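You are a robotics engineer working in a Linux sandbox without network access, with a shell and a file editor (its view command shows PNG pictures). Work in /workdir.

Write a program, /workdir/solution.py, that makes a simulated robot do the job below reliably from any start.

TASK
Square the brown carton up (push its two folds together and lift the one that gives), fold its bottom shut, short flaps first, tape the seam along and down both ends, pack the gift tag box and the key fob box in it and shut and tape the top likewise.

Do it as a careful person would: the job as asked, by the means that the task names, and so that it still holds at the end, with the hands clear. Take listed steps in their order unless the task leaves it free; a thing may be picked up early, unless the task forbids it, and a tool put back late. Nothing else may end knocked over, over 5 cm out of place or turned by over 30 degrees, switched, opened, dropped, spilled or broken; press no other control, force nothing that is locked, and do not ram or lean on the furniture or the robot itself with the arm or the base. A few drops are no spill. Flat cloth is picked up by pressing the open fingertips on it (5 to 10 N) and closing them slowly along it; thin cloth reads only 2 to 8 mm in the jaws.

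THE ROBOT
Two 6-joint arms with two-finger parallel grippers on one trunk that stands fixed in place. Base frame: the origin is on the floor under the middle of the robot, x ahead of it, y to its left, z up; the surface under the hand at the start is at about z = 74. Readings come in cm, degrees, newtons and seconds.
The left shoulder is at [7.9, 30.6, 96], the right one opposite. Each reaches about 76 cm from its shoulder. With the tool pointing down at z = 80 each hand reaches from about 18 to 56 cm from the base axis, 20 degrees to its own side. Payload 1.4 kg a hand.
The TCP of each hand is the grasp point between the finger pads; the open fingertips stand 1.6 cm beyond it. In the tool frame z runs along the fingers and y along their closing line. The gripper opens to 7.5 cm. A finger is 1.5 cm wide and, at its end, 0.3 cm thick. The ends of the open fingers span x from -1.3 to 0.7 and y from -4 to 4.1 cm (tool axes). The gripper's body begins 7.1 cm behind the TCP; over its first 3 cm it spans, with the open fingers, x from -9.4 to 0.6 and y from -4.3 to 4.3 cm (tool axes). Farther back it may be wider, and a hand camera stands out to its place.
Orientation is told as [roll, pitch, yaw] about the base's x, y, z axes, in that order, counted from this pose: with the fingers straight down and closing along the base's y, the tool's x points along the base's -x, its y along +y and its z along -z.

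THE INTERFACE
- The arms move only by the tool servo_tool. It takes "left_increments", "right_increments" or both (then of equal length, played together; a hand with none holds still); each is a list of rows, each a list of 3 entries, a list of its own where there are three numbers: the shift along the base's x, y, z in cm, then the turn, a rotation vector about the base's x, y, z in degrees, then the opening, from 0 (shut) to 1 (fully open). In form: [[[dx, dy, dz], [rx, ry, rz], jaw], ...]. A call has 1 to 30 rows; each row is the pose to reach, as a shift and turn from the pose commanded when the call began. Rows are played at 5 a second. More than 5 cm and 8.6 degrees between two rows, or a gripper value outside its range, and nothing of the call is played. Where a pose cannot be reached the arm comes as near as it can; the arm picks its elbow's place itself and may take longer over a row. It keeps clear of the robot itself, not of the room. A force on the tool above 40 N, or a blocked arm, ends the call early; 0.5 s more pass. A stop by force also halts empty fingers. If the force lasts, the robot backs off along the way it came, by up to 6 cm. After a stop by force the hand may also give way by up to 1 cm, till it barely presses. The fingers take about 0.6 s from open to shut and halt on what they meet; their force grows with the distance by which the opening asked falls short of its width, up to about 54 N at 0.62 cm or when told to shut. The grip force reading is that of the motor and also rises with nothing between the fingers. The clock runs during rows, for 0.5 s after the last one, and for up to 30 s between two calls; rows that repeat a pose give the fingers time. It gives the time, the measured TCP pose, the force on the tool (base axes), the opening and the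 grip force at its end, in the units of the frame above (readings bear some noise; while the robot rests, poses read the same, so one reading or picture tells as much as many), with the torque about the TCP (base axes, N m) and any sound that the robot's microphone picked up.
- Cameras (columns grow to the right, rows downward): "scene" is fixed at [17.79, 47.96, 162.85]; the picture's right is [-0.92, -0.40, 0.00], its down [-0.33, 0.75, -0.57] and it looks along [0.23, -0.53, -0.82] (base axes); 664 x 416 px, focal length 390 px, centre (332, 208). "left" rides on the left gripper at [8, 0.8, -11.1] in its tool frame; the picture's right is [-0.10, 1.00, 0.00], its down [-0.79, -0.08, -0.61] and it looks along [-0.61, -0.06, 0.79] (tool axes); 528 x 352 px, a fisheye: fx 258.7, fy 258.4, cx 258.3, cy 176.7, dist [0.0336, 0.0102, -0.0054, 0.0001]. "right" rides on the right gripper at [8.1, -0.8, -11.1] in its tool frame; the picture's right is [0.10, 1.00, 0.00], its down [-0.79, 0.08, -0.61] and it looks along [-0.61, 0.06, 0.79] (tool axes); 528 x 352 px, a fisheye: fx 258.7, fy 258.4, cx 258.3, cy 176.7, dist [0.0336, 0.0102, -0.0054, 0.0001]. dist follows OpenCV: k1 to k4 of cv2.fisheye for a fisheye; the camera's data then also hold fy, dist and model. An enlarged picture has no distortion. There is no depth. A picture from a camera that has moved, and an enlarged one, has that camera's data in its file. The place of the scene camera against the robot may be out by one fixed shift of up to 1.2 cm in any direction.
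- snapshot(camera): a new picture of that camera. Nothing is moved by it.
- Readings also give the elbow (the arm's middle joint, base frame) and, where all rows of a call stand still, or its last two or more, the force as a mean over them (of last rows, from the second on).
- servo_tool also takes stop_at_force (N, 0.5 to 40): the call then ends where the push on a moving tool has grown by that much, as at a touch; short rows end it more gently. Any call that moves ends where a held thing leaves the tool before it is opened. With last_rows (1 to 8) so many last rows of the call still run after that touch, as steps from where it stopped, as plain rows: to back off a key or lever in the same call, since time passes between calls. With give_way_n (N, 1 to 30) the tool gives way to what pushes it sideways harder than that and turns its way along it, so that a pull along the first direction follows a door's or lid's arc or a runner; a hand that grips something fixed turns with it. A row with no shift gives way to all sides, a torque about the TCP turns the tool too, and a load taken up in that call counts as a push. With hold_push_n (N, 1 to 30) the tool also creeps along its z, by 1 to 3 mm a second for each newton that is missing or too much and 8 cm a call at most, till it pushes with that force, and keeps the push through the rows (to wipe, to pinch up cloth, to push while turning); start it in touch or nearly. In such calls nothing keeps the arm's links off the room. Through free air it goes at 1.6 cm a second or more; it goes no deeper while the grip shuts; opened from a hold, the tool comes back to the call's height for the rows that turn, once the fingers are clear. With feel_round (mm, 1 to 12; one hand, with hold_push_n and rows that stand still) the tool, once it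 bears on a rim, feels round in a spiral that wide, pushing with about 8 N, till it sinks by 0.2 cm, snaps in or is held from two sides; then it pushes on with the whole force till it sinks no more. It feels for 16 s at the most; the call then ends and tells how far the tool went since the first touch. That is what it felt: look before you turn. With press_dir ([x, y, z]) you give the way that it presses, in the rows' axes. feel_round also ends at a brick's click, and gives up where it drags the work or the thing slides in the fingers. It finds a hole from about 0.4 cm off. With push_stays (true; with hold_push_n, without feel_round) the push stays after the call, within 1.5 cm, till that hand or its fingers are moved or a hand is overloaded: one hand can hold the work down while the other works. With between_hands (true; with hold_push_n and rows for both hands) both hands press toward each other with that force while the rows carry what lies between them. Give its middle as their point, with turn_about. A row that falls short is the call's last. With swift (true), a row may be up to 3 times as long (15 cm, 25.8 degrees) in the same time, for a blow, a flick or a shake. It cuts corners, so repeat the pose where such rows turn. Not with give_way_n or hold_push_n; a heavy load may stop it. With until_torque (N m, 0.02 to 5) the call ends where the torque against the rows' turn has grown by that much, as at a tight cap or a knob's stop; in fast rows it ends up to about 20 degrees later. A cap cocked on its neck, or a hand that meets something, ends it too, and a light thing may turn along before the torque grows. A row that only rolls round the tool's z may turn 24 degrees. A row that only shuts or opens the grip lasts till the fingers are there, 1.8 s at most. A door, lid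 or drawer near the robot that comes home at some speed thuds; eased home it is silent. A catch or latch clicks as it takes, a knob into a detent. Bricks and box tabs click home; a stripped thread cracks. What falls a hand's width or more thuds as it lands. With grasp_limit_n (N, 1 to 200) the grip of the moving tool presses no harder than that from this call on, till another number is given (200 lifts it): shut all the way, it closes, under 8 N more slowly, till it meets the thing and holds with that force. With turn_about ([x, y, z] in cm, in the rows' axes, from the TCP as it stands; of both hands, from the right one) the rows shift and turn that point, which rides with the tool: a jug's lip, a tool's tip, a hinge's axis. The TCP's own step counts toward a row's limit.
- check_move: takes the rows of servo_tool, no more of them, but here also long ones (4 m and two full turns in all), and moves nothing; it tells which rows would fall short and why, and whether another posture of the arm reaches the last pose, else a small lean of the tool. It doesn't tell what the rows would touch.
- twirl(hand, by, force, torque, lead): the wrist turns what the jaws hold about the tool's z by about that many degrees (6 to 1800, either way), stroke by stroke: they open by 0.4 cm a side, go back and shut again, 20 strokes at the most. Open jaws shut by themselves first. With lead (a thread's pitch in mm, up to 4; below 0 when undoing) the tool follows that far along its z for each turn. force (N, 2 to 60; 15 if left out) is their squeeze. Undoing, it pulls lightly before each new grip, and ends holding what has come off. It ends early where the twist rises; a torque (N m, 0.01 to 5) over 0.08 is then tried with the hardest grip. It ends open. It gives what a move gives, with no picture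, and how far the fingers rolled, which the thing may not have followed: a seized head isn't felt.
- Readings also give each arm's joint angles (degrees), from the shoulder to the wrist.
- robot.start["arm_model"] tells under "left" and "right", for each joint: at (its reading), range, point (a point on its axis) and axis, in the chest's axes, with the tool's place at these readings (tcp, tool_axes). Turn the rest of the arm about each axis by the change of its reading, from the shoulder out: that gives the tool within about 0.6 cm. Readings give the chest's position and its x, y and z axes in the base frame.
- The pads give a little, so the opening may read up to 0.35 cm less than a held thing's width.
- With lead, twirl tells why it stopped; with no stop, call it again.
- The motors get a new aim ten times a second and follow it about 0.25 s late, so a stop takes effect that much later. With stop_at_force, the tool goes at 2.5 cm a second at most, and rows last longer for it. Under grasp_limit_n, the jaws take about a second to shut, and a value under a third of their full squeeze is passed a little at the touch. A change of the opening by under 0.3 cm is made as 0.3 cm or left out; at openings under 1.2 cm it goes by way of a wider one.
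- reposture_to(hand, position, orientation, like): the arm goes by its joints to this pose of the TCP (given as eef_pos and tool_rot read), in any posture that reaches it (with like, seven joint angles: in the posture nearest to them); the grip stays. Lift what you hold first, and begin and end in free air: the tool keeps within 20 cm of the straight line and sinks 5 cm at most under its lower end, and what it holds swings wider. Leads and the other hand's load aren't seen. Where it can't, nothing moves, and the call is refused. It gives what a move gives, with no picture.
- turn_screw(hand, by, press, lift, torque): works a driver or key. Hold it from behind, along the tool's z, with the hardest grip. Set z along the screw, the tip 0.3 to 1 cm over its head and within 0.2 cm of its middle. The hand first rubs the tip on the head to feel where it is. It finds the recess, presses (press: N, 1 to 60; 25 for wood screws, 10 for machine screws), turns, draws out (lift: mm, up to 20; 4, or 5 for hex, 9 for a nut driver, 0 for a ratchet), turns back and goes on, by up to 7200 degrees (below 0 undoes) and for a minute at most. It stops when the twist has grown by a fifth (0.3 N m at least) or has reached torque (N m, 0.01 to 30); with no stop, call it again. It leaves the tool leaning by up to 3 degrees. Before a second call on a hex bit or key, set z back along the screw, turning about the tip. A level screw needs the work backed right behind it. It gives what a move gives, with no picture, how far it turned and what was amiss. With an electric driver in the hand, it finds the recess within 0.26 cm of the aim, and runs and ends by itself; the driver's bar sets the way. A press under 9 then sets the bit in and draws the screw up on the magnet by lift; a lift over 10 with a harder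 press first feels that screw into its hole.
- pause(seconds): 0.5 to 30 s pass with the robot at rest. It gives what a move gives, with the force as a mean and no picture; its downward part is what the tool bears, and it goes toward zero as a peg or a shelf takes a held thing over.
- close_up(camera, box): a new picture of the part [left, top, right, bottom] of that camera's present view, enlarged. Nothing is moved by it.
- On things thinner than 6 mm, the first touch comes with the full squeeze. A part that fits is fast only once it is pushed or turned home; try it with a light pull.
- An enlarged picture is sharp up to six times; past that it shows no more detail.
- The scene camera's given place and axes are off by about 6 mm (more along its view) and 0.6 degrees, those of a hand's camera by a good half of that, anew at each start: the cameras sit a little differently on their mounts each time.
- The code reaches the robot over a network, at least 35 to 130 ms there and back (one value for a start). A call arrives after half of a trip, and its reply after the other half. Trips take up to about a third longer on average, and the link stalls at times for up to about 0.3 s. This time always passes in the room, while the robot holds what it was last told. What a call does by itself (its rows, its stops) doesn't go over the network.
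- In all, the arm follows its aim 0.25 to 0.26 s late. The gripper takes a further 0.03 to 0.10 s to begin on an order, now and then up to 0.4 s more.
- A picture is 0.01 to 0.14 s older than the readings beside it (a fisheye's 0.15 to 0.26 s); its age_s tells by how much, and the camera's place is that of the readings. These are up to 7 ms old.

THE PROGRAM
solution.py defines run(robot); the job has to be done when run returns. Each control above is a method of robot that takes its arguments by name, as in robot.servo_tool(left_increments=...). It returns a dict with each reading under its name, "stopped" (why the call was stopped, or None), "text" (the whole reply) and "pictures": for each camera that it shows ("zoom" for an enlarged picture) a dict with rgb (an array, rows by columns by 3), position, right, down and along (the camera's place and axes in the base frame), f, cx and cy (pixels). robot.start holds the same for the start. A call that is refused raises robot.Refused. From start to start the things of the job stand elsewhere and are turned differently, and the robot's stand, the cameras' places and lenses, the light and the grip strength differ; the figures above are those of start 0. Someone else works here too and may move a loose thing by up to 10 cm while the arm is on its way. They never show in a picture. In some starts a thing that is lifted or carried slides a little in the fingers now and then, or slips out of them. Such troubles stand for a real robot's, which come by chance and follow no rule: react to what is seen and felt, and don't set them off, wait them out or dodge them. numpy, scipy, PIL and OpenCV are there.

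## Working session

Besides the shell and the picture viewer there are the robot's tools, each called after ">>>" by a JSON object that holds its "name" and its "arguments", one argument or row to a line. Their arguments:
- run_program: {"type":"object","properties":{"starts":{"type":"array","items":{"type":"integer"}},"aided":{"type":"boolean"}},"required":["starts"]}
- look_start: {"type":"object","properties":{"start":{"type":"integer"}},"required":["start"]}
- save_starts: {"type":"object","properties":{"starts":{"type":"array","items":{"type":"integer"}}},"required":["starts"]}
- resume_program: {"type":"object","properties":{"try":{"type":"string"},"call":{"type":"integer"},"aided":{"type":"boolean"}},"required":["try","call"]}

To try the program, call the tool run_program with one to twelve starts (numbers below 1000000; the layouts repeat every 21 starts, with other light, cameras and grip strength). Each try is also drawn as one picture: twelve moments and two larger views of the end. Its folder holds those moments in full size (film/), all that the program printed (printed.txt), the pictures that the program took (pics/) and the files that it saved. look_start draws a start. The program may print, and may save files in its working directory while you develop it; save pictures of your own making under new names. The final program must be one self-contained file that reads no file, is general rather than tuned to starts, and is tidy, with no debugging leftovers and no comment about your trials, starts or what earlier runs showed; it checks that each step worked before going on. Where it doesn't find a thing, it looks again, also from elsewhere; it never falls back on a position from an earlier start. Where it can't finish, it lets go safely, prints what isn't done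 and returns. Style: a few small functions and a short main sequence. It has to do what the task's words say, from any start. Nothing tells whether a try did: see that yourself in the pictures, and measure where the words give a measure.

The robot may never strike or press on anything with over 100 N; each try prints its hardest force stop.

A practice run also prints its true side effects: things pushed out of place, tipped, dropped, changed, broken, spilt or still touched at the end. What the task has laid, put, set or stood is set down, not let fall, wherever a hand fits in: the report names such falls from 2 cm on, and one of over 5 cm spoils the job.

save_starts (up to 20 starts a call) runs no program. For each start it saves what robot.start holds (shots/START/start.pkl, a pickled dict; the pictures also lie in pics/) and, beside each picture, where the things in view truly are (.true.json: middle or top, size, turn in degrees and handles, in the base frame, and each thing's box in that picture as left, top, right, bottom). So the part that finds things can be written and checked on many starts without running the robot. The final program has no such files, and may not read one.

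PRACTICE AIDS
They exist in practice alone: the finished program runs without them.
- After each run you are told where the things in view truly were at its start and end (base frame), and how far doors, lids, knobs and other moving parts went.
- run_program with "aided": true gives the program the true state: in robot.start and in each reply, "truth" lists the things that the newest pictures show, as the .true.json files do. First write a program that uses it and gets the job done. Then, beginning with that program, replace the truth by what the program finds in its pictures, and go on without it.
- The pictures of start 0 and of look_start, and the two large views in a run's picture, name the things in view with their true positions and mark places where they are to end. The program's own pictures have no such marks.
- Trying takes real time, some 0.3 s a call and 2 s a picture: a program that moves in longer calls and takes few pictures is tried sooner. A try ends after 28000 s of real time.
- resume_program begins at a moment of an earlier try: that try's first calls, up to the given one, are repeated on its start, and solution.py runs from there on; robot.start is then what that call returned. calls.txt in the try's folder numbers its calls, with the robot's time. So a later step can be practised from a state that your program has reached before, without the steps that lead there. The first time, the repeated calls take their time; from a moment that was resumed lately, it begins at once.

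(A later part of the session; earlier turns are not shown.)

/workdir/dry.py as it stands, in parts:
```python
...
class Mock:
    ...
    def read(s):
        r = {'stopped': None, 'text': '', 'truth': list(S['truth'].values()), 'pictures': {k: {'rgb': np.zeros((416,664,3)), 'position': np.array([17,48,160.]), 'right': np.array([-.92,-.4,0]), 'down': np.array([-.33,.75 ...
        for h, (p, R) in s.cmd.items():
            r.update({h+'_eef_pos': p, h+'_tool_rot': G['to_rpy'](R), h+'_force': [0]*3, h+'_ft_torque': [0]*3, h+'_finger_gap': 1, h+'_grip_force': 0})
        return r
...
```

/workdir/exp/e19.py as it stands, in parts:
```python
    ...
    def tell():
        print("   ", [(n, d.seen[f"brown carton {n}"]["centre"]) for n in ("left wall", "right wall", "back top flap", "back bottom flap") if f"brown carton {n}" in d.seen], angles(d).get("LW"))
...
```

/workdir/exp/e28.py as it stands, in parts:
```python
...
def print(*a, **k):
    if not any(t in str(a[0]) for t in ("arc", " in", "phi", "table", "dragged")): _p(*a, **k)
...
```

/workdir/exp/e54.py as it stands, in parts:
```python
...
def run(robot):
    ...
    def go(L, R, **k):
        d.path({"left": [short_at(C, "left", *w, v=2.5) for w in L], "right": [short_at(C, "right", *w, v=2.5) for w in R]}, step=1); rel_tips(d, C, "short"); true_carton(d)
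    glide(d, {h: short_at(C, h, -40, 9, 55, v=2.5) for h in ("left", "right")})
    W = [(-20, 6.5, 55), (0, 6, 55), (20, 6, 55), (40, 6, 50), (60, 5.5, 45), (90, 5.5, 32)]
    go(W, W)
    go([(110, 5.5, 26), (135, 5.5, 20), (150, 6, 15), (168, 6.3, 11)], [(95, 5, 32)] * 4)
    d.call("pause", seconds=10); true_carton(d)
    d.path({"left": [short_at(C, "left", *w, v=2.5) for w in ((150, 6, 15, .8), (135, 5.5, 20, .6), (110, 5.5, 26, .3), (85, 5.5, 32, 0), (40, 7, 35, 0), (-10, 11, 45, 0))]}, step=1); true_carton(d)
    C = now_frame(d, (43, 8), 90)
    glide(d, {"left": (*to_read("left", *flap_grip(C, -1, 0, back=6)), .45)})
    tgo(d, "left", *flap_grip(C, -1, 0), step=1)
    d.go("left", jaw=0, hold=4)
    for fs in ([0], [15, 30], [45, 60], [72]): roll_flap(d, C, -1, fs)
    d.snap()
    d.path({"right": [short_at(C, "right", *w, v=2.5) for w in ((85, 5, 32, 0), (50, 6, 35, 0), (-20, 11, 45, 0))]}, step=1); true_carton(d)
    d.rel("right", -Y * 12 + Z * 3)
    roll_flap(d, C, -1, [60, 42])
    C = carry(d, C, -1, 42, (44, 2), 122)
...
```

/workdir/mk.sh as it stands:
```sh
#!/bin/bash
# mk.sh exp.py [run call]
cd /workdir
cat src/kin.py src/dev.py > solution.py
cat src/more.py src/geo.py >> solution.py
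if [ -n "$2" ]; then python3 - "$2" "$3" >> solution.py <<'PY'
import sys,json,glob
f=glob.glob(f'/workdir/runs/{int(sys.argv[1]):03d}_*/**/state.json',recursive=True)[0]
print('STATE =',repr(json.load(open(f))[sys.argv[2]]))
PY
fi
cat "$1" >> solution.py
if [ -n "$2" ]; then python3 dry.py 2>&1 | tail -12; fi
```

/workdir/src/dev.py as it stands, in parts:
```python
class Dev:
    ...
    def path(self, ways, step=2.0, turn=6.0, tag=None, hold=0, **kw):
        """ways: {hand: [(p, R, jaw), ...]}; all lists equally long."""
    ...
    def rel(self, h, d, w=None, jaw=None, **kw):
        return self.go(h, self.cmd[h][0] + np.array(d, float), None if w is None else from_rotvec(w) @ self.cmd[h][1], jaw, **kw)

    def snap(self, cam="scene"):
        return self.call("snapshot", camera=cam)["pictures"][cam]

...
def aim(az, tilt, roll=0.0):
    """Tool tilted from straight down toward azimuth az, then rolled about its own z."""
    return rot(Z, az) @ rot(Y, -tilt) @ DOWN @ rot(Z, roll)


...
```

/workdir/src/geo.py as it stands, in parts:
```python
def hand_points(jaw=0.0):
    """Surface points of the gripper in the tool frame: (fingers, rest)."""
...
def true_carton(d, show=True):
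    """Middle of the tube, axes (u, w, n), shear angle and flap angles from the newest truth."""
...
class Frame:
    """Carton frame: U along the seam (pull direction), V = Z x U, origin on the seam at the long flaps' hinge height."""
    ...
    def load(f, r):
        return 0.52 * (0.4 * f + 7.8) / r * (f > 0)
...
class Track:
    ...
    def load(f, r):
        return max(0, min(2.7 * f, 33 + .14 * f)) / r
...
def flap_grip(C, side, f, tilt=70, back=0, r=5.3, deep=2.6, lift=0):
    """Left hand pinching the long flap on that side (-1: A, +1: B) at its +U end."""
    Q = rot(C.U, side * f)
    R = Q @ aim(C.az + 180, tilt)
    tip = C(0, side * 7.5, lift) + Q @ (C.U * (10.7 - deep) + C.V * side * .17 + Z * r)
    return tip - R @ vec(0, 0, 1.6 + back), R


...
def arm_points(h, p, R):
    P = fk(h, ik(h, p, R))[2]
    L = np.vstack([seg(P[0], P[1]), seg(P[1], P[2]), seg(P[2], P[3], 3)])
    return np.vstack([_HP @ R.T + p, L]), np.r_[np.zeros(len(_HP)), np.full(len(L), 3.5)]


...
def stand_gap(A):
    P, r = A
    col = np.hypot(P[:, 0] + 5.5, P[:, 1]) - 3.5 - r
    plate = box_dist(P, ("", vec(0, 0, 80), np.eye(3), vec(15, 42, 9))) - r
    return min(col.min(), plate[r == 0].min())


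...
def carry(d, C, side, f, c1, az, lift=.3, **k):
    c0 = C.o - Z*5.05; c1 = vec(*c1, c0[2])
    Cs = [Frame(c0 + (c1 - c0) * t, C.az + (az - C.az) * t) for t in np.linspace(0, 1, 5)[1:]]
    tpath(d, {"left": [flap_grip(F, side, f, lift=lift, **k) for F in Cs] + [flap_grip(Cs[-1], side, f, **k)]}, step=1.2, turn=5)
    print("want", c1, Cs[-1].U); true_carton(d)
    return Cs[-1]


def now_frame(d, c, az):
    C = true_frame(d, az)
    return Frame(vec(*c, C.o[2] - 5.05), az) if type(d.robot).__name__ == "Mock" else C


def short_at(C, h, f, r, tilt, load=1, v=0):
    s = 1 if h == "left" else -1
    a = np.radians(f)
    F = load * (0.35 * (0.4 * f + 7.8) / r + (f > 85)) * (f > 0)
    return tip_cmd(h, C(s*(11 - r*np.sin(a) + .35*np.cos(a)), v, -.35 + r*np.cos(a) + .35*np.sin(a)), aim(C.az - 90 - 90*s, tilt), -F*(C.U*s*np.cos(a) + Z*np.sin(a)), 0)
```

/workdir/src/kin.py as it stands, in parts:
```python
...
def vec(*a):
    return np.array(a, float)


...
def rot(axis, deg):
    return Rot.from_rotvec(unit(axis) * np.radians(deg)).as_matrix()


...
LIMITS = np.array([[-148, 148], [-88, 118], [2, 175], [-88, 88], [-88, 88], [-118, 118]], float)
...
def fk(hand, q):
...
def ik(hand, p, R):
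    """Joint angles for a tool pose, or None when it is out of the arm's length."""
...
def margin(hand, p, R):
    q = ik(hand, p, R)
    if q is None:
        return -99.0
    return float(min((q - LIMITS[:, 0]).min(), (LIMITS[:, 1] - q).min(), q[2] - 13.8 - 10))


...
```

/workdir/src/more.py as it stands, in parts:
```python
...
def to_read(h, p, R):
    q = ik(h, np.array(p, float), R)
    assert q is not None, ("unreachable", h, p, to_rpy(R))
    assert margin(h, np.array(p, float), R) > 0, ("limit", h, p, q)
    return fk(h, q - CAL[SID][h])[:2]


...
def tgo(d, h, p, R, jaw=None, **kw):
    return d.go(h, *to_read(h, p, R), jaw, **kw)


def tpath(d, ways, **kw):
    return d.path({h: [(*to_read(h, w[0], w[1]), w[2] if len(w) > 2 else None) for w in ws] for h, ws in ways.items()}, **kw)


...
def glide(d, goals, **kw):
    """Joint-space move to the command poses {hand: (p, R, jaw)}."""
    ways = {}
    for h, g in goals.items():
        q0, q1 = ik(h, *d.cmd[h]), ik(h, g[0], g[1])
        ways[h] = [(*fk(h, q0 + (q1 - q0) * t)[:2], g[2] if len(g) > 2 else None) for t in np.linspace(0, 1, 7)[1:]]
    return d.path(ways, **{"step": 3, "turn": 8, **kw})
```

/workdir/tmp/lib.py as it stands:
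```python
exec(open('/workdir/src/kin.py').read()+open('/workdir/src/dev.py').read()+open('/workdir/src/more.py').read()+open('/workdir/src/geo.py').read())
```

```bash
cd /workdir && cat > tmp/s8.py <<'E'
exec(open('/workdir/tmp/lib.py').read())
HP=np.vstack(hand_points(0))[::3]
def grip(C,h,side,f,tilt,flip,r=5.3,deep=2.6,back=0):
    e=1 if h=='left' else -1
    Q=rot(C.U,side*f); R=Q@aim(C.az+(180 if e>0 else 0),tilt,180*flip)
    tip=C(0,side*7.5,0)+Q@(C.U*e*(10.7-deep)+C.V*side*.17+Z*r)
    return tip-R@vec(0,0,1.6+back),R
for cz,fmax in ((86.65,80),(79.2,72)):
  print('cz',cz)
  for h in ('left','right'):
    for side in (-1,1):
      for az in (75,90,105,120,135,150,162):
        best=[]
        for c in ((40,0),(44,0),(47,0),(40,5),(44,5),(44,-5),(40,-5)):
          C=Frame(vec(*c,cz),az)
          for tilt in (45,55,62,70,80):
            for flip in (0,1):
              ps=[grip(C,h,side,f,tilt,flip) for f in (0,30,55,fmax)]+[grip(C,h,side,0,tilt,flip,back=4)]
              m=min(margin(h,*p) for p in ps)
              if m<4: continue
              t=min((HP@R.T+p)[:,2].min()-74 for p,R in ps)
              if t>1: best.append((round(m),c,tilt,flip,round(float(t),1)))
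        best.sort(reverse=True)
        if best: print(h,side,az,best[:4])
E
python3 tmp/s8.py
```

```text
cz 86.65
left -1 90 [(18, (44, 0), 62, 1, 13.9), (17, (47, 0), 70, 1, 13.6), (17, (44, 0), 55, 1, 14.2), (16, (44, 0), 70, 1, 13.6)]
left -1 105 [(13, (44, -5), 45, 0, 15.7), (11, (47, 0), 45, 0, 15.7), (10, (40, -5), 45, 0, 15.7), (8, (47, 0), 55, 0, 15.5)]
left -1 120 [(18, (44, -5), 45, 0, 15.7), (17, (40, -5), 45, 0, 15.7), (14, (47, 0), 45, 0, 15.7), (12, (44, 0), 45, 0, 15.7)]
left -1 135 [(26, (44, -5), 45, 0, 15.7), (24, (47, 0), 45, 0, 15.7), (24, (44, 0), 45, 0, 15.7), (23, (40, 0), 45, 0, 15.7)]
left -1 150 [(24, (47, 0), 55, 0, 15.5), (24, (44, -5), 62, 0, 15.4), (20, (44, 0), 55, 0, 15.5), (19, (44, 5), 55, 0, 15.5)]
left -1 162 [(17, (47, 0), 70, 0, 15.1), (17, (44, 0), 70, 0, 15.1), (17, (44, -5), 70, 0, 15.1), (16, (47, 0), 62, 0, 15.4)]
left 1 105 [(18, (44, -5), 80, 0, 14.8), (12, (40, -5), 80, 0, 14.8), (11, (40, 0), 80, 0, 14.8), (10, (44, 0), 80, 0, 14.8)]
left 1 120 [(20, (40, -5), 62, 0, 15.4), (18, (44, 0), 70, 0, 15.1), (18, (44, -5), 62, 0, 15.4), (17, (47, 0), 70, 0, 15.1)]
left 1 135 [(23, (44, -5), 55, 0, 15.6), (22, (44, 0), 55, 0, 15.6), (22, (40, -5), 45, 0, 15.8), (21, (47, 0), 55, 0, 15.6)]
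left 1 150 [(26, (47, 0), 45, 0, 15.8), (23, (44, 5), 45, 0, 15.8), (22, (44, 0), 45, 0, 15.8), (21, (44, -5), 45, 0, 15.8)]
left 1 162 [(17, (47, 0), 45, 0, 15.8), (15, (44, -5), 45, 0, 15.8), (13, (44, 5), 45, 0, 15.8), (13, (44, 0), 45, 0, 15.8)]
right -1 75 [(13, (44, 5), 45, 0, 15.8), (11, (47, 0), 45, 0, 15.8), (10, (40, 5), 45, 0, 15.8), (8, (47, 0), 55, 0, 15.6)]
right -1 90 [(18, (44, 0), 62, 1, 13.9), (17, (47, 0), 70, 1, 13.6), (17, (44, 0), 55, 1, 14.2), (16, (44, 0), 70, 1, 13.6)]
right 1 75 [(18, (44, 5), 80, 0, 14.8), (12, (40, 5), 80, 0, 14.8), (11, (40, 0), 80, 0, 14.8), (10, (44, 0), 80, 0, 14.8)]
cz 79.2
left -1 75 [(10, (40, -5), 55, 1, 7.3), (9, (40, -5), 62, 1, 6.8), (9, (40, -5), 45, 1, 8.0), (7, (40, -5), 62, 0, 9.4)]
left -1 90 [(19, (47, 0), 62, 1, 6.8), (19, (47, 0), 55, 1, 7.3), (19, (44, 5), 62, 1, 6.8), (18, (44, 5), 55, 1, 7.3)]
left -1 105 [(9, (44, -5), 45, 0, 10.0), (7, (47, 0), 45, 0, 10.0), (4, (40, -5), 45, 0, 10.0)]
left -1 120 [(16, (44, -5), 45, 0, 10.0), (15, (40, -5), 45, 0, 10.0), (10, (47, 0), 45, 0, 10.0), (7, (44, 0), 45, 0, 10.0)]
left -1 135 [(29, (44, -5), 45, 0, 10.0), (27, (40, 0), 45, 0, 10.0), (24, (44, 0), 45, 0, 10.0), (24, (40, -5), 45, 0, 10.0)]
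left -1 150 [(26, (47, 0), 55, 0, 9.7), (23, (44, 0), 55, 0, 9.7), (22, (44, -5), 62, 0, 9.4), (20, (44, -5), 55, 0, 9.7)]
left -1 162 [(19, (47, 0), 62, 0, 9.4), (19, (44, -5), 70, 0, 8.9), (16, (44, 5), 62, 0, 9.4), (15, (44, 0), 62, 0, 9.4)]
left 1 90 [(5, (40, -5), 70, 0, 8.8)]
left 1 105 [(12, (44, -5), 80, 0, 7.5), (12, (40, -5), 70, 0, 8.8), (11, (44, 0), 80, 0, 7.5), (10, (47, 0), 80, 0, 7.5)]
left 1 120 [(21, (40, -5), 62, 0, 9.4), (20, (44, -5), 62, 0, 9.4), (18, (47, 0), 70, 0, 8.8), (17, (40, -5), 55, 0, 9.8)]
left 1 135 [(26, (40, -5), 45, 0, 10.2), (25, (44, 0), 55, 0, 9.8), (24, (47, 0), 55, 0, 9.8), (24, (44, -5), 45, 0, 10.2)]
left 1 150 [(27, (47, 0), 45, 0, 10.2), (27, (44, 5), 45, 0, 10.2), (21, (44, 0), 45, 0, 10.2), (20, (44, -5), 45, 0, 10.2)]
left 1 162 [(14, (47, 0), 45, 0, 10.2), (11, (44, -5), 45, 0, 10.2), (8, (44, 5), 45, 0, 10.2), (8, (44, 0), 45, 0, 10.2)]
right -1 75 [(9, (44, 5), 45, 0, 10.2), (7, (47, 0), 45, 0, 10.2), (4, (40, 5), 45, 0, 10.2)]
right -1 90 [(19, (47, 0), 62, 1, 6.8), (19, (47, 0), 55, 1, 7.3), (19, (44, -5), 62, 1, 6.8), (18, (44, -5), 55, 1, 7.3)]
right -1 105 [(10, (40, 5), 55, 1, 7.3), (9, (40, 5), 62, 1, 6.8), (9, (40, 5), 45, 1, 8.0), (7, (40, 5), 62, 0, 9.4)]
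right 1 75 [(12, (44, 5), 80, 0, 8.1), (12, (40, 5), 70, 0, 8.9), (11, (44, 0), 80, 0, 8.1), (10, (47, 0), 80, 0, 8.1)]
right 1 90 [(5, (40, 5), 70, 0, 8.9)]
```

```bash
cd /workdir && cat > tmp/s9.py <<'E'
exec(open('/workdir/tmp/s8.py').read().split('for cz,fmax')[0])
for cz in (86.65,79.2):
  for side in (1,-1):
   for tilt in (58,64,70):
    print('cz',cz,'side',side,'tilt',tilt)
    for az,c in ((90,(44,0)),(105,(44,-1)),(120,(45,-1)),(135,(46,-1)),(150,(47,-1)),(162,(47,-1))):
        C=Frame(vec(*c,cz),az)
        out=[]
        for f in (0,25,42,60,80):
            g=grip(C,'left',side,f,tilt,0); q=ik('left',*g)
            m=margin('left',*g); j=np.argmin(np.minimum(q-LIMITS[:,0],LIMITS[:,1]-q))+1 if q is not None else 0
            out.append(f"{m:4.0f}(q{j})")
        print('   ',az,*out)
E
python3 tmp/s9.py
```

```text
cz 86.65 side 1 tilt 58
    90   33(q5)   15(q4)  -10(q4)  -99(q0)  -99(q0)
    105   48(q3)   31(q5)   22(q5)   13(q5)  -20(q4)
    120   43(q3)   45(q5)   31(q5)   19(q5)    9(q5)
    135   46(q3)   45(q3)   43(q3)   35(q5)   23(q4)
    150   55(q3)   45(q3)   38(q3)   32(q3)   12(q4)
    162   54(q5)   49(q3)   38(q3)   28(q3)    7(q4)
cz 86.65 side 1 tilt 64
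    90   27(q5)   21(q5)   -2(q4)  -32(q4)  -99(q0)
    105   42(q3)   28(q5)   19(q5)   11(q5)    3(q5)
    120   37(q3)   43(q3)   32(q5)   22(q5)   14(q5)
    135   39(q3)   38(q3)   36(q3)   34(q3)   15(q4)
    150   48(q3)   39(q3)   33(q3)   27(q3)    7(q4)
    162   50(q5)   44(q3)   34(q3)   25(q3)    3(q4)
cz 86.65 side 1 tilt 70
    90   21(q5)   16(q5)    7(q4)  -21(q4)  -58(q4)
    105   36(q3)   26(q5)   18(q5)   10(q5)    3(q5)
    120   30(q3)   36(q3)   34(q5)   25(q5)   19(q5)
    135   33(q3)   31(q3)   30(q3)   29(q3)    8(q4)
    150   42(q3)   34(q3)   28(q3)   24(q3)    2(q4)
    162   47(q5)   39(q3)   30(q3)   23(q3)   -0(q4)
cz 86.65 side -1 tilt 58
    90   25(q4)   37(q5)   41(q5)   34(q3)   10(q4)
    105   39(q5)   52(q5)   39(q3)   26(q3)    3(q4)
    120   50(q5)   47(q3)   35(q3)   25(q3)    4(q4)
    135   54(q3)   43(q3)   37(q3)   30(q3)   11(q4)
    150   48(q3)   46(q3)   44(q3)   36(q5)   23(q4)
    162   46(q3)   48(q5)   34(q5)   22(q5)   12(q5)
cz 86.65 side -1 tilt 64
    90   25(q5)   30(q5)   33(q5)   36(q3)   10(q4)
    105   34(q5)   45(q5)   37(q3)   25(q3)    2(q4)
    120   47(q5)   42(q3)   31(q3)   22(q3)    1(q4)
    135   47(q3)   37(q3)   31(q3)   26(q3)    5(q4)
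    150   41(q3)   39(q3)   38(q3)   36(q3)   15(q4)
    162   39(q3)   45(q3)   36(q5)   25(q5)   18(q5)
cz 86.65 side -1 tilt 70
    90   19(q5)   23(q5)   26(q5)   28(q5)   11(q4)
    105   29(q5)   39(q5)   36(q3)   25(q3)    1(q4)
    120   43(q5)   37(q3)   28(q3)   20(q3)   -3(q4)
    135   40(q3)   32(q3)   26(q3)   22(q3)    0(q4)
    150   34(q3)   33(q3)   32(q3)   30(q3)    9(q4)
    162   33(q3)   37(q3)   38(q5)   29(q5)   19(q4)
cz 79.2 side 1 tilt 58
    90   33(q5)   27(q5)    5(q4)  -30(q4)  -99(q0)
    105   36(q3)   31(q5)   22(q5)   13(q5)  -11(q4)
    120   32(q3)   41(q3)   31(q5)   19(q5)    9(q5)
    135   35(q3)   35(q3)   35(q3)   35(q5)    7(q4)
    150   45(q3)   36(q3)   31(q3)   23(q4)   -6(q4)
    162   54(q5)   40(q3)   31(q3)   18(q4)  -13(q4)
cz 79.2 side 1 tilt 64
    90   27(q5)   21(q5)   11(q4)  -20(q4)  -99(q0)
    105   31(q3)   28(q5)   19(q5)   11(q5)    3(q5)
    120   26(q3)   34(q3)   32(q5)   22(q5)   14(q5)
    135   29(q3)   29(q3)   30(q3)   24(q4)   -2(q4)
    150   39(q3)   31(q3)   27(q3)   13(q4)  -12(q4)
    162   50(q5)   35(q3)   28(q3)   10(q4)  -17(q4)
cz 79.2 side 1 tilt 70
    90   21(q5)   16(q5)   14(q5)  -10(q4)  -99(q0)
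    105   26(q3)   26(q5)   18(q5)   10(q5)    3(q5)
    120   21(q3)   28(q3)   33(q3)   25(q5)    5(q4)
    135   24(q3)   24(q3)   25(q3)   11(q4)   -9(q4)
    150   34(q3)   26(q3)   22(q4)    4(q4)  -18(q4)
    162   45(q3)   32(q3)   24(q4)    3(q4)  -20(q4)
cz 79.2 side -1 tilt 58
    90   32(q5)   37(q5)   41(q5)   29(q4)  -10(q4)
    105   39(q5)   46(q3)   32(q3)   17(q4)  -18(q4)
    120   50(q5)   37(q3)   28(q3)   15(q4)  -17(q4)
    135   43(q3)   34(q3)   29(q3)   22(q4)   -8(q4)
    150   37(q3)   37(q3)   37(q3)   36(q5)    8(q4)
    162   35(q3)   43(q3)   34(q5)   22(q5)   12(q5)
cz 79.2 side -1 tilt 64
    90   25(q5)   30(q5)   33(q5)   27(q4)   -8(q4)
    105   34(q5)   44(q3)   31(q3)   12(q4)  -20(q4)
    120   47(q5)   33(q3)   25(q3)    8(q4)  -21(q4)
    135   37(q3)   29(q3)   25(q3)   12(q4)  -14(q4)
    150   31(q3)   31(q3)   31(q3)   25(q4)   -1(q4)
    162   29(q3)   36(q3)   36(q5)   25(q5)   15(q4)
cz 79.2 side -1 tilt 70
    90   19(q5)   23(q5)   26(q5)   26(q4)   -6(q4)
    105   29(q5)   39(q5)   31(q3)    8(q4)  -20(q4)
    120   43(q5)   30(q3)   23(q3)    1(q4)  -25(q4)
    135   32(q3)   25(q3)   21(q3)    2(q4)  -20(q4)
    150   25(q3)   25(q3)   26(q3)   12(q4)   -8(q4)
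    162   24(q3)   30(q3)   34(q3)   27(q4)    4(q4)
```

```bash
cd /workdir && python3 - <<'E'
s=open('exp/e54.py').read()
s=s.replace('v=2.5','v=-2.5')
a=s.index('    glide(d, {"left": (*to_read("left", *flap_grip(C, -1, 0, back=6))')
s=s[:a]+'''    T = dict(tilt=66)
    glide(d, {"left": (*to_read("left", *flap_grip(C, 1, 0, back=5, **T)), .45)})
    tgo(d, "left", *flap_grip(C, 1, 0, **T), step=1)
    d.go("left", jaw=0, hold=4)
    def roll(side, fs):
        tpath(d, {"left": [flap_grip(C, side, f, **T) for f in fs]}, step=1); true_carton(d)
    roll(1, [15, 30])
    d.path({"right": [short_at(C, "right", *w, v=-2.5) for w in ((85, 5, 32, 0), (50, 6, 35, 0), (-20, 11, 45, 0))]}, step=1); true_carton(d)
    d.rel("right", -Y * 14 + Z * 3)
    C = carry(d, C, 1, 30, (44, -1), 117, **T)
    for fs in ([45, 60], [70, 80], [70, 55, 42]): roll(1, fs)
    C = carry(d, C, 1, 42, (47, -1), 162, **T)
    d.go("left", jaw=.45, hold=4); tgo(d, "left", *flap_grip(C, 1, 42, back=5, **T))
    C = now_frame(d, (47, -1), 162)
    tpath(d, {"left": [flap_grip(C, -1, 0, back=6, **T), flap_grip(C, -1, 0, **T)]}, step=1.5)
    d.go("left", jaw=0, hold=4)
    for fs in ([15, 30], [45, 60], [70, 80], [70, 55, 42]): roll(-1, fs)
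    d.go("left", jaw=.45, hold=4); tgo(d, "left", *flap_grip(C, -1, 42, back=5, **T))
    d.snap(); true_carton(d); d.tell("box")
'''
open('exp/e54.py','w').write(s)
E
./mk.sh exp/e54.py 83 256
```

```text
dry ok, calls to 283
```

>>> {"name": "resume_program", "arguments": {
  "try": "runs/083_start13",
  "call": 256,
  "aided": true
}}

```text
start 13: the program ran to its end; ended at 599 s after 23 calls; force stops 0; side effects: carton back top is still touched; picture: runs/084_start13/film.png
truly, at the start (base frame, cm): brown carton middle [45.3, -11.9, 74.2], turned -90.0 degrees; gift tag box middle [62.5, 8.4, 77.7], turned -69.0 degrees; brown carton inside top [40.9, -11.9, 81.8], turned -90.0 degrees; key fob box middle [48.1, 21.5, 77.0], turned -135.0 degrees; brown carton back bottom flap middle [36.4, -26.9, 75.1], turned to 0.0 degrees (shut 90.0, open 0.0); brown carton back wall middle [45.3, -26.9, 75.1], turned to 178.0 degrees (shut 90.0, open 0.0); brown carton back top flap middle [54.2, -27.0, 75.1], turned to 0.0 degrees (shut 90.0, open 0.0); blue tape gun middle [59.5, -46.9, 76.9], turned -22.0 degrees
truly, at the end (base frame, cm): brown carton middle [43.9, -9.6, 79.2], turned 156.0 degrees; gift tag box middle [54.1, -4.8, 78.5], turned -20.0 degrees; key fob box middle [46.3, -3.2, 77.4], turned -26.0 degrees; brown carton right top flap middle [40.0, 0.7, 83.1], turned to 103.0 degrees (shut 90.0, open 0.0); brown carton right wall middle [36.5, 2.1, 79.3], turned to 87.4 degrees (shut 90.0, open 0.0); brown carton back top flap middle [48.0, 1.3, 85.3], turned to 75.7 degrees (shut 90.0, open 0.0); brown carton front top flap middle [44.7, -7.9, 87.6], turned to 31.1 degrees (shut 90.0, open 0.0); brown carton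 back wall middle [49.5, 4.7, 79.3], turned to 92.6 degrees (shut 90.0, open 0.0); brown carton back bottom flap middle [48.0, 1.2, 74.2], turned to 89.9 degrees (shut 90.0, open 0.0); brown carton front bottom flap middle [45.4, -6.1, 74.2], turned to 90.0 degrees (shut 90.0, open 0.0); brown carton left top flap middle [53.4, -5.7, 84.0], turned to 88.3 degrees (shut 90.0, open 0.0); brown carton left wall middle [56.9, -7.0, 79.3], turned to 87.4 degrees (shut 90.0, open 0.0); blue tape gun middle [47.3, -53.3, 76.9], turned -100.0 degrees; leaflet middle [86.3, -10.6, 87.3], turned -100.0 degrees
truly, parts that move: brown carton back bottom flap turns from 90 (shut) to 0 (open) degrees: 0 at the start, 0 to 90.4 on the way, 89.9 at the end; brown carton back wall turns from 90 (shut) to 0 (open) degrees: 178 at the start, 92.6 to 178 on the way, 92.6 at the end; brown carton back top flap turns from 90 (shut) to 0 (open) degrees: 0 at the start, -14.3 to 75.7 on the way, 75.7 at the end; brown carton front top flap turns from 90 (shut) to 0 (open) degrees: -0.3 at the start, -0.4 to 63.9 on the way, 31.1 at the end; brown carton front bottom flap turns from 90 (shut) to 0 (open) degrees: 90.3 at the start, 90 to 90.3 on the way, 90 at the end; brown carton right top flap turns from 90 (shut) to 0 (open) degrees: -0 at the start, -0 to 169.5 on the way, 103 at the end; brown carton left top flap turns from 90 (shut) to 0 (open) degrees: 1 at the start, -3.8 to 96.3 on the way, 88.3 at the end; brown carton right wall turns from 90 (shut) to 0 (open) degrees: 87.4 at the start, 87.4 to 87.4 on the way, 87.4 at the end
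 F [-4.  1.  1.] r [-5.9 -3.   0. ] F [ 0. -1.  5.]  
   [259] carton [43.1  8.5 79.2] u [-0.02  1.    0.  ] w [-0. -0.  1.] th 87.4 {'FBF': 90.2, 'RTF': 169.4, 'BBF': 90.1, 'LTF': 94.5} res 0.05 10
   [260] carton [43.1  8.5 79.2] u [-0.02  1.    0.  ] w [-0. -0.  1.] th 87.4 {'FBF': 90.2, 'RTF': 169.5, 'BBF': 90.0, 'LTF': 95.0} res 0.05 10
   [261] carton [43.1  8.5 79.2] u [-0.02  1.    0.  ] w [ 0. -0.  1.] th 87.4 {'FBF': 90.2, 'RTF': 103.1, 'BBF': 90.0, 'LTF': 95.5} res 0.06 10
   [261] carton [43.1  8.5 79.2] u [-0.02  1.    0.  ] w [ 0. -0.  1.] th 87.4 {'FBF': 90.2, 'RTF': 103.1, 'BBF': 90.0, 'LTF': 95.5} res 0.06 10
   [265] carton [43.4  8.6 79.3] u [0.01 1.   0.  ] w [ 0.01 -0.    1.  ] th 87.4 {'FBF': 90.1, 'FTF': 26.7, 'RTF': 103.1, 'BBF': 90.0, 'LTF': 96.3} res 0.06 10
   [266] carton [43.4  8.6 79.3] u [0.01 1.   0.01] w [ 0.01 -0.01  1.  ] th 87.4 {'FBF': 90.1, 'FTF': 26.8, 'RTF': 103.1, 'BBF': 90.0, 'LTF': 88.2} res 0.07 10
want [44.   -1.   79.21] [-0.45  0.89  0.  ]
   [268] carton [45.2 -0.2 79.2] u [-0.48  0.88  0.  ] w [0. 0. 1.] th 87.4 {'FBF': 90.1, 'FTF': 27.4, 'RTF': 103.0, 'BBF': 89.9, 'LTF': 88.2} res 0.05 10
   [269] carton [45.4 -0.4 79.3] u [-0.48  0.88  0.  ] w [0.01 0.   1.  ] th 87.4 {'FBF': 90.1, 'FTF': 55.7, 'RTF': 103.0, 'BBF': 89.9, 'LTF': 88.8} res 0.05 10
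   [270] carton [46.4 -0.4 80.2] u [-0.5   0.87 -0.  ] w [0.12 0.07 0.99] th 87.4 {'FBF': 90.1, 'FTF': 63.9, 'RTF': 103.0, 'BBF': 89.9, 'BTF': -14.3, 'LTF': 89.0} res 0.06 10
   [271] carton [45.3 -0.6 79.2] u [-0.46  0.89 -0.  ] w [0. 0. 1.] th 87.4 {'FBF': 90.0, 'FTF': 39.5, 'RTF': 103.0, 'BBF': 89.9, 'LTF': 88.5} res 0.06 10
want [47.   -1.   79.21] [-0.95  0.31  0.  ]
   [272] carton [46.3 -2.2 79.3] u [-0.92  0.38  0.  ] w [0. 0. 1.] th 87.4 {'FBF': 90.0, 'FTF': 41.1, 'RTF': 103.0, 'BBF': 89.9, 'LTF': 88.5} res 0.06 10
   [274] carton [46.3 -2.2 79.2] u [-0.92  0.39  0.  ] w [0. 0. 1.] th 87.4 {'FBF': 90.0, 'FTF': 31.1, 'RTF': 103.0, 'BBF': 89.9, 'LTF': 88.3} res 0.06 10
   [277] carton [46.5 -2.3 79.3] u [-0.92  0.4   0.  ] w [ 0. -0.  1.] th 87.4 {'FBF': 90.0, 'FTF': 31.1, 'RTF': 103.0, 'BBF': 89.9, 'BTF': 28.1, 'LTF': 88.3} res 0.08 10
   [278] carton [46.5 -2.4 79.3] u [-0.92  0.4   0.  ] w [-0. -0.  1.] th 87.4 {'FBF': 90.0, 'FTF': 31.1, 'RTF': 103.0, 'BBF': 89.9, 'BTF': 58.2, 'LTF': 88.3} res 0.07 10
SHORT 279 ["left hand out of reach, approached as far as the arm can: row 4 (row 4: the arm would meet the robot's body; short by 0.4 cm and 3.0 degrees)"]
```

```bash
cd /workdir && cat > tmp/s10.py <<'E'
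exec(open('/workdir/tmp/s8.py').read().split('for cz,fmax')[0])
import json
S=json.load(open('runs/084_start13/state.json'))['279']
p,R=np.array(S['p']['left']),np.array(S['R']['left']); print('trip',stand_gap(arm_points('left',p,R)), ik('left',p,R), fk('left',ik('left',p,R))[2])
for cz in (86.65,79.2):
  for side,flip,azs,tilts in ((1,0,range(100,131,5),(70,75,80)),(-1,1,(85,90,95),(50,58,66)),(-1,0,range(140,166,5),(70,75))):
    best=[]
    for az in azs:
      for c in [(x,y) for x in (41,44,47,50) for y in (-8,-4,0,4)]:
        C=Frame(vec(*c,cz),az)
        for tilt in tilts:
          ps=[grip(C,'left',side,f,tilt,flip,r=5,deep=2.2) for f in (0,45,86)]
          m=min(margin('left',*p) for p in ps)
          if m>2: best.append((round(m),az,c,tilt,round(float(min(stand_gap(arm_points('left',*p)) for p in ps)),1)))
    best.sort(reverse=True); print(cz,side,flip,best[:9])
E
python3 tmp/s10.py
```

```text
trip 0.32155482479791786 [-64.73  45.61 132.59 -78.48 -65.35  65.01] [[  6.85  28.19  96.  ]
 [ 14.91  11.13 114.47]
 [ 17.79   5.01  90.17]
 [ 20.91  -1.58  88.92]
 [ 37.34   2.91  86.53]]
86.65 1 0 [(21, 115, (50, -8), 70, 16.0), (20, 110, (50, -8), 75, 17.5), (19, 105, (50, -8), 80, 18.5), (18, 120, (50, -8), 70, 14.4), (18, 115, (50, -8), 75, 15.8), (18, 110, (50, -8), 80, 16.8), (17, 120, (50, -4), 70, 14.4), (17, 115, (50, -4), 75, 15.8), (17, 115, (47, -8), 70, 13.0)]
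86.65 -1 1 [(19, 85, (47, -4), 66, 22.2), (18, 95, (50, 4), 66, 22.1), (18, 90, (50, 0), 66, 23.6), (17, 90, (47, 0), 66, 20.7), (17, 85, (44, 0), 66, 19.3), (17, 85, (44, -4), 66, 19.3), (16, 90, (47, 4), 66, 20.7), (14, 95, (50, 4), 58, 21.0), (14, 90, (47, 4), 58, 19.5)]
86.65 -1 0 [(20, 160, (50, -8), 70, 4.3), (19, 165, (50, -8), 75, 3.9), (18, 165, (50, -4), 70, 4.4), (18, 165, (50, -8), 70, 4.4), (18, 165, (47, -8), 75, 1.2), (18, 160, (47, -8), 70, 1.6), (17, 160, (44, -8), 70, 0.4), (16, 165, (47, -4), 70, 1.8), (16, 165, (44, -8), 75, 0.3)]
79.2 1 0 [(14, 110, (50, -8), 70, 17.2), (14, 105, (50, -8), 75, 19.0), (13, 100, (50, -8), 80, 20.1), (12, 115, (50, -8), 70, 15.5), (12, 110, (50, -8), 75, 17.2), (12, 110, (47, -8), 70, 14.2), (12, 105, (50, -8), 80, 18.3), (12, 105, (47, -8), 75, 16.0), (11, 115, (50, -4), 70, 15.5)]
79.2 -1 1 [(13, 90, (50, 4), 66, 22.7), (12, 90, (50, 0), 66, 22.7), (12, 85, (47, 0), 66, 21.3), (12, 85, (47, -4), 66, 21.3), (9, 90, (50, -4), 66, 22.7), (9, 85, (47, -8), 66, 21.3), (9, 85, (47, -8), 58, 20.0), (8, 95, (50, 4), 66, 21.3), (8, 90, (50, 4), 58, 21.7)]
79.2 -1 0 [(14, 165, (50, -8), 70, 4.0), (13, 165, (47, -8), 70, 1.0), (11, 165, (44, -8), 70, -2.0), (9, 165, (50, -8), 75, 3.8), (9, 160, (50, -8), 70, 4.2), (7, 165, (47, -8), 75, 0.8), (7, 165, (41, -8), 70, -5.0), (7, 160, (47, -8), 70, 1.2), (6, 165, (50, -4), 70, 4.0)]
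```

```bash
cd /workdir && ls tmp/*.py; cat tmp/s5.py; echo ------; cat tmp/s6.py; grep -n "hold\|RL" exp/e50.py | head; cat exp/e50.py
```

```text
tmp/cl.py
tmp/hv.py
tmp/lib.py
tmp/s10.py
tmp/s2.py
tmp/s3.py
tmp/s4.py
tmp/s5.py
tmp/s6.py
tmp/s7.py
tmp/s8.py
tmp/s9.py
tmp/search.py
tmp/t1.py
tmp/t2.py
tmp/t3.py
tmp/t4.py
tmp/when.py
exec(open('/workdir/tmp/lib.py').read())
def sq(h,mid,half,cone,ang):
    s=1 if h=='left' else -1; a=np.radians(ang)
    R=rot(Y,cone)@tool_axes(vec(np.sin(a),-s*np.cos(a),0),x=vec(np.cos(a),s*np.sin(a),0))
    return mid+Y*s*half-R@vec(-.6,0,1.6),R
H=np.vstack(hand_points(.6))
for x in (42,46):
 for ang in (8,12):
  for z in (80.4,85.5,91.5):
    out=[]
    for cone in (0,15,30,60,90,105,120):
        p,R=sq('left',vec(x,0,z),7.85,cone,ang); q=ik('left',p,R)
        out.append(f"{cone}: m{margin('left',p,R):3.0f} q5 {q[4]:3.0f} q4 {q[3]:4.0f} low {(H@R.T+p)[:,2].min()-74:4.1f}")
    print(x,ang,z,' | '.join(out))
------
exec(open('/workdir/tmp/lib.py').read())
def pose(c,az,u,zb,psi,size,off,t,dv=0,t2=0):
    U=rot(Z,az)@X; V=np.cross(Z,U)
    Q=rot(V,psi)@rot(U,-t2)
    b=vec(*c,74+zb)+U*u+V*dv
    p=b+Q@(Z*(size[2]+.1)+V*off)
    R=Q@aim(az-90,t)
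    box=np.array([b+Q@(U*a*size[0]/2+V*e*size[1]/2+Z*h*size[2]) for a in (-1,1) for e in (-1,1) for h in np.linspace(0,1,8)])
    return p,R,box
G=(5.2,12.5,7.5); Rr=(5,11,6)
for c,az in (((43,4),88),((42,5),88),((44,2),88)):
    U=rot(Z,az)@X; V=np.cross(Z,U)
    A=np.column_stack([U,Z,V]); 
    B=[b for b in carton_panels(vec(*c,79.4)-V*7.675,A,90,{}) if 'BF' not in b[0]]
    print(c,az)
    for name,size,off,t,dv,ws in (('green',G,3.2,4,0,((-2,19.8,22,6),(-3.5,13,20,3),(-5.5,7,15,0),(-7.0,1.3,12,0))),('red',Rr,2.8,0,.6,((1,19.8,20,8),(0.5,13,16,5),(0,7,10,2),(-.2,1,7,0)))):
        for u,zb,psi,t2 in ws:
            p,R,box=pose(c,az,u,zb,psi,size,off,t,dv,t2)
            print('  ',name,zb,'p',p.round(1),'m %.0f'%margin('left',p,R),ik('left',p,R),clearance(p,R,(size[0]+.7)/7.5,B),'box',min((round(float(box_dist(box,b).min()),1),b[0]) for b in B))
SID = 13
def run(robot):
    d = Dev(robot)
    C = Frame(*d.mem["C"]); sc = scene_of(d)
    glide(d, {"left": (vec(42, 40, 97), aim(0, 30))})
    d.zoom_at(cube(C(3, 0, -3), 12), sc)
    d.path({"right": [gun_at(d, C, 15, -4, 40)]}, step=1); gun_rel(d, C, "back")
    for al in (44, 52, 58, 64, 70, 78):
        a = np.radians(al)
        u = 11.1 + max(1.2, 2.5 * np.sin(a) - 1.2 * np.cos(a))
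        r = d.path({"right": [gun_at(d, C, u, -6.5, al)]}, step=.5); gun_rel(d, C, f"tilt {al}")
        if r["stopped"] or "snap" in r["text"].split("truth")[0]: break
    true_carton(d)
    for u, z in ((14.5, -5.7), (16, -5.7), (18, -5), (20, -3), (21, 0), (21, 4)):
        d.path({"right": [gun_at(d, C, u, z, al)]}, step=1); gun_rel(d, C, f"off {u}")
    true_carton(d)
    d.zoom_at(cube(C(3, 0, -3), 12), sc)
```

```bash
cd /workdir
for r in 044 056 065; do echo "== $r"; ls -d runs/${r}_*; sed 's/ u \[.*\] w \[[^]]*\]//' runs/${r}_*/printed.txt | cut -c1-140 | head -34; done; grep -l "arc" runs/0[45]*/printed.txt
```

```text
== 044
runs/044_start13
[38] [0, 0, 3] l [42.2  8.4 85.6] F [-0.  7. -0.] r [ 42.  -14.1  85.6] F [-1. -8. -0.]  
   [38] carton [42.3 -2.9 85.4] th 89.9 {} res 0.08 10
[39] [0, 0, 6] l [42.3  8.4 88.6] F [ 0.  7. -0.] r [ 42.  -14.1  88.6] F [-0. -7. -0.]  
   [39] carton [42.3 -2.8 88.2] th 90.1 {} res 0.07 10
[40] [4, 3, 6] l [46.3 11.4 88.6] F [ 0.  7. -0.] r [ 46.  -11.1  88.8] F [-1. -8. -0.]  
   [40] carton [46.3  0.1 88.5] th 89.9 {} res 0.06 10
[41] [-2, 0, 6] l [40.3  8.5 88.6] F [-1.  8. -0.] r [ 40.1 -14.1  88.7] F [ 0. -7. -1.]  
   [41] carton [40.4 -2.8 88.3] th 89.6 {} res 0.06 10
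[42] [0, 0, 3] l [42.4  8.4 85.4] F [ 1.  6. -1.] r [ 42.  -14.1  85.6] F [-0. -7. -0.]  
   [42] carton [42.3 -2.8 85.3] th 89.7 {} res 0.06 10
[43] phi 2 l [42.3  8.4 85.4] F [ 0.  7. -0.] r [ 42.  -14.   85.6] F [ 0. -7. -0.]  
   [43] carton [42.3 -2.8 85.2] th 89.9 {} res 0.06 10
[44] phi 4 l [42.3  8.4 85.4] F [ 0.  7. -0.] r [ 42.  -14.1  85.5] F [-0. -7. -1.]  
   [44] carton [42.3 -2.8 85.2] th 90.1 {} res 0.06 10
[45] phi 6 l [42.3  8.5 85.5] F [ 0.  7. -0.] r [ 41.9 -14.   85.5] F [-0. -7. -1.]  
   [45] carton [42.2 -2.8 85.2] th 90.1 {} res 0.07 10
[46] phi 8 l [42.3  8.4 85.5] F [ 1.  7. -0.] r [ 41.9 -14.1  85.5] F [-0. -7.  0.]  
   [46] carton [42.2 -2.8 85.2] th 90.2 {} res 0.06 10
[47] phi 10 l [42.4  8.4 85.4] F [ 1.  6. -0.] r [ 41.9 -14.1  85.6] F [-0. -7. -0.]  
   [47] carton [42.3 -2.8 85.2] th 90.1 {} res 0.06 10
[48] phi 12 l [42.3  8.4 85.4] F [ 1.  6. -1.] r [ 41.9 -14.1  85.5] F [-0. -7. -0.]  
   [48] carton [42.2 -2.8 85.2] th 90.0 {} res 0.07 10
[49] phi 14 l [42.3  8.4 85.5] F [ 1.  6. -1.] r [ 42.  -14.1  85.7] F [-0. -7. -0.]  
   [49] carton [41.9 -2.8 81.9] th 88.7 {} res 0.07 10
[50] phi 16 l [42.5  8.3 86. ] F [-0.  7.  0.] r [ 42.  -14.1  85.7] F [-0. -7. -0.]  
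   [50] carton [42.  -2.8 81.9] th 88.3 {} res 0.06 10
[51] phi 18 l [42.5  8.4 85.9] F [0. 7. 0.] r [ 42.  -14.1  85.6] F [ 0. -7.  0.]  
   [51] carton [42.  -2.7 81.9] th 87.9 {} res 0.07 10
[52] phi 20 l [42.4  8.4 85.8] F [0. 7. 0.] r [ 42.  -14.1  85.6] F [-0. -7. -0.]  
   [52] carton [42.1 -2.7 81.9] th 87.7 {} res 0.08 10
[53] phi 22 l [42.4  8.3 85.8] F [1. 7. 1.] r [ 42.1 -14.1  85.7] F [ 1. -7. -0.]  
   [53] carton [42.1 -2.7 81.9] th 87.6 {} res 0.08 10
[54] phi 24 l [42.4  8.4 85.9] F [0. 7. 0.] r [ 42.1 -14.1  85.7] F [ 0. -7. -0.]  
   [54] carton [42.1 -2.7 81.9] th 87.3 {} res 0.08 10
== 056
runs/056_start13
   [40] carton [43.4 -2.8 81.9] th 88.4 {} res 0.07 12
[41] phi 0 l [43.2  8.4 83. ] F [-1.  6.  0.] r [ 43.2 -14.1  83.3] F [ 0. -6.  1.]  
   [41] carton [43.4 -2.8 83.1] th 88.2 {} res 0.06 12
[42] phi 15 l [43.3  8.8 85.9] F [ 1.  4. -0.] r [ 43.3 -13.7  86. ] F [ 0. -5. -0.]  
   [42] carton [43.4 -2.4 86. ] th 88.2 {} res 0.07 12
[43] phi 30 l [43.3  9.2 88. ] F [ 1.  3. -1.] r [ 43.6 -13.3  88.4] F [-0. -6. -0.]  
   [43] carton [43.4 -2.  88.2] th 87.0 {} res 0.05 12
[44] phi 45 l [43.4  9.7 89.7] F [ 0.  4. -1.] r [ 43.7 -12.9  90. ] F [-0. -6.  0.]  
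   [44] carton [43.5 -1.6 90. ] th 87.0 {} res 0.05 12
[45] phi 60 l [43.6 10.2 90.1] F [ 0.  4. -1.] r [ 43.7 -12.3  90.3] F [ 1. -5. -0.]  
   [45] carton [43.6 -1.1 90.4] th 87.5 {} res 0.06 12
[46] phi 75 l [43.6 10.7 89.5] F [-0.  5. -0.] r [ 43.8 -11.8  89.6] F [ 0. -6. -0.]  
   [46] carton [43.7 -0.6 89.7] th 87.2 {} res 0.08 12
[47] phi 90 l [43.7 11.1 88.1] F [ 0.  4. -1.] r [ 43.7 -11.4  87.9] F [ 0. -5. -1.]  
   [47] carton [43.9 -0.2 88.2] th 87.4 {} res 0.05 12
[48] down l [43.7 11.1 86.8] F [ 0.  5. -0.] r [ 44.  -11.4  86.9] F [ 0. -6.  0.]  
   [48] carton [44.  -0.1 87.1] th 87.2 {} res 0.06 12
[49] off l [43.9 12.8 86.5] F [-0. -0.  0.] r [ 43.7 -12.8  86.4] F [ 0.  1. -0.]  
   [50] carton [43.8 -0.  86.6] th 86.5 {} res 0.07 12
== 065
runs/065_start13
   [73] carton [43.8 -0.2 86.6] th 87.2 {'RBF': 60.1, 'LBF': 58.3} res 0.07 12
[77] gun r p [ 53.02 -45.9   76.86] rpy [ -1.7 -31.  -20.5] err [-0.04 -0.01  0.3 ] [-0.2 -0.5 -0.1] F [-1.5, -0.5, 0.5] T [0.03, -0.09, 0.0
[85] short l [43.4  5.5 91.3] F [-0. -0.  3.] r [43.4 -6.1 91.4] F [-0. -0.  3.]  
   [85] carton [43.8 -0.2 86.6] th 87.5 {'RBF': 97.0, 'LBF': 93.0} res 0.06 12
[86] short l [43.4  9.1 85.7] F [-1. -5.  3.] r [43.6 -9.5 85.8] F [-1.  5.  4.]  
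   [86] carton [43.9 -0.3 86.6] th 87.7 {'RBF': 168.2, 'BTF': 2.1, 'LBF': 168.3} res 0.06 12
   [87] carton [43.9 -0.3 86.6] th 87.7 {'RBF': 168.5, 'BTF': 2.1, 'LBF': 168.5} res 0.07 12
[88] short l [43.6  6.3 95.2] F [ 1. -1. -2.] r [43.6 -6.8 95.2] F [-0.  0. -1.]  
   [88] carton [43.8 -0.3 86.6] th 87.7 {'RBF': 102.8, 'LBF': 102.9} res 0.06 12
   [89] carton [43.8 -0.3 86.6] th 87.7 {'RBF': 102.8, 'LBF': 102.9} res 0.06 12
   [96] carton [42.8 -1.8 86.6] th 87.4 {'RBF': 102.8, 'LBF': 102.8} res 0.06 11
[98] held l [ 7.3 -5.8 -0.5] F [1. 0. 3.] r [ 4.1 11.8  5.7] F [-0.  1.  0.]  
   [98] carton [42.8 -1.9 86.6] th 87.4 {'RBF': 102.8, 'LBF': 105.7} res 0.07 11
[99] f 0 l [ 7.3 -5.8 -0.6] F [1. 0. 2.] r [4.1 7.8 5.9] F [-0. -1. -1.]  
   [99] carton [42.8 -1.9 86.7] th 87.4 {'RBF': 102.8, 'LBF': 107.4} res 0.06 11
[100] f 15 l [ 7.3 -6.  -0.7] F [-0. -1.  1.] r [3.8 6.4 5.8] F [-0.  3.  1.]  
   [100] carton [43.6 -1.3 86.8] th 87.4 {'FBF': 5.8, 'RBF': 102.8, 'LBF': 111.0} res 0.06 11
[101] f 30 l [ 7.3 -6.7 -0.7] F [ 0. -3.  2.] r [3.7 5.6 4.3] F [-0.  4.  1.]  
   [101] carton [44.4 -0.6 87. ] th 87.4 {'FBF': 6.9, 'RBF': 102.8, 'LBF': 115.3} res 0.07 11
[102] f 45 l [ 7.4 -7.2 -0.8] F [ 0. -4.  2.] r [3.6 5.3 2.4] F [-1.  6.  2.]  
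   [102] carton [45.1  0.1 87.1] th 87.4 {'FBF': 5.6, 'RBF': 102.8, 'BBF': 2.6, 'BTF': 2.7, 'LBF': 118.7} res 0.06 11
[103] f 60 l [ 7.4 -7.4 -0.8] F [ 0. -4.  2.] r [3.6 5.3 0.3] F [-1.  6.  2.]  
   [103] carton [45.4  0.5 86.9] th 87.4 {'RBF': 102.8, 'BBF': 2.7, 'BTF': 5.3, 'LBF': 117.5} res 0.05 11
[104] f 75 l [ 7.4 -8.  -0.8] F [-0. -5.  1.] r [ 3.7  4.7 -0.2] F [-1.  7.  5.]  
   [104] carton [45.8  1.2 86.6] th 87.4 {'FBF': 3.5, 'RBF': 102.8, 'BTF': 6.3, 'LBF': 115.5} res 0.06 11
[105] f 90 l [ 7.5 -8.6 -0.9] F [-1. -5.  1.] r [ 3.7  4.1 -0.3] F [ 0.  9. 10.]  
   [105] carton [46.   1.8 86.6] th 87.6 {'FBF': 6.4, 'RBF': 102.8, 'BTF': 8.7, 'LBF': 116.4} res 0.08 11
[106] pin l [ 7.5 -8.6 -0.9] F [-1. -5.  1.] r [ 3.8  4.2 -0.4] F [-0.  9. 14.]  
   [106] carton [46.   1.8 86.6] th 87.6 {'FBF': 6.8, 'RBF': 102.8, 'BTF': 8.8, 'LBF': 116.4} res 0.08 11
   [106] carton [46.   1.8 86.6] th 87.6 {'FBF': 6.8, 'RBF': 102.8, 'BTF': 8.8, 'LBF': 116.4} res 0.08 11
[107] up l [ 7.9 -7.1  4.4] F [-0. -1. -2.] r [-3.4  4.  -2. ] F [-0.  2.  4.]  
   [107] carton [51.8  6.7 86.6] th 92.5 {'FBF': 7.0, 'RBF': 102.5, 'BBF': 2.3, 'LBF': 102.6} res 0.07 11
[109] f 15 l [ 7.9 -6.   4.4] F [ 2. -4.  1.] r [-2.4  6.3 -5.2] F [-0.  1.  4.]  
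   [109] carton [51.4  6.7 86.7] th 91.9 {'FBF': 9.4, 'RBF': 102.5, 'BBF': 8.8, 'LBF': 102.6} res 0.06 11
runs/041_start13/printed.txt
runs/043_start13/printed.txt
```

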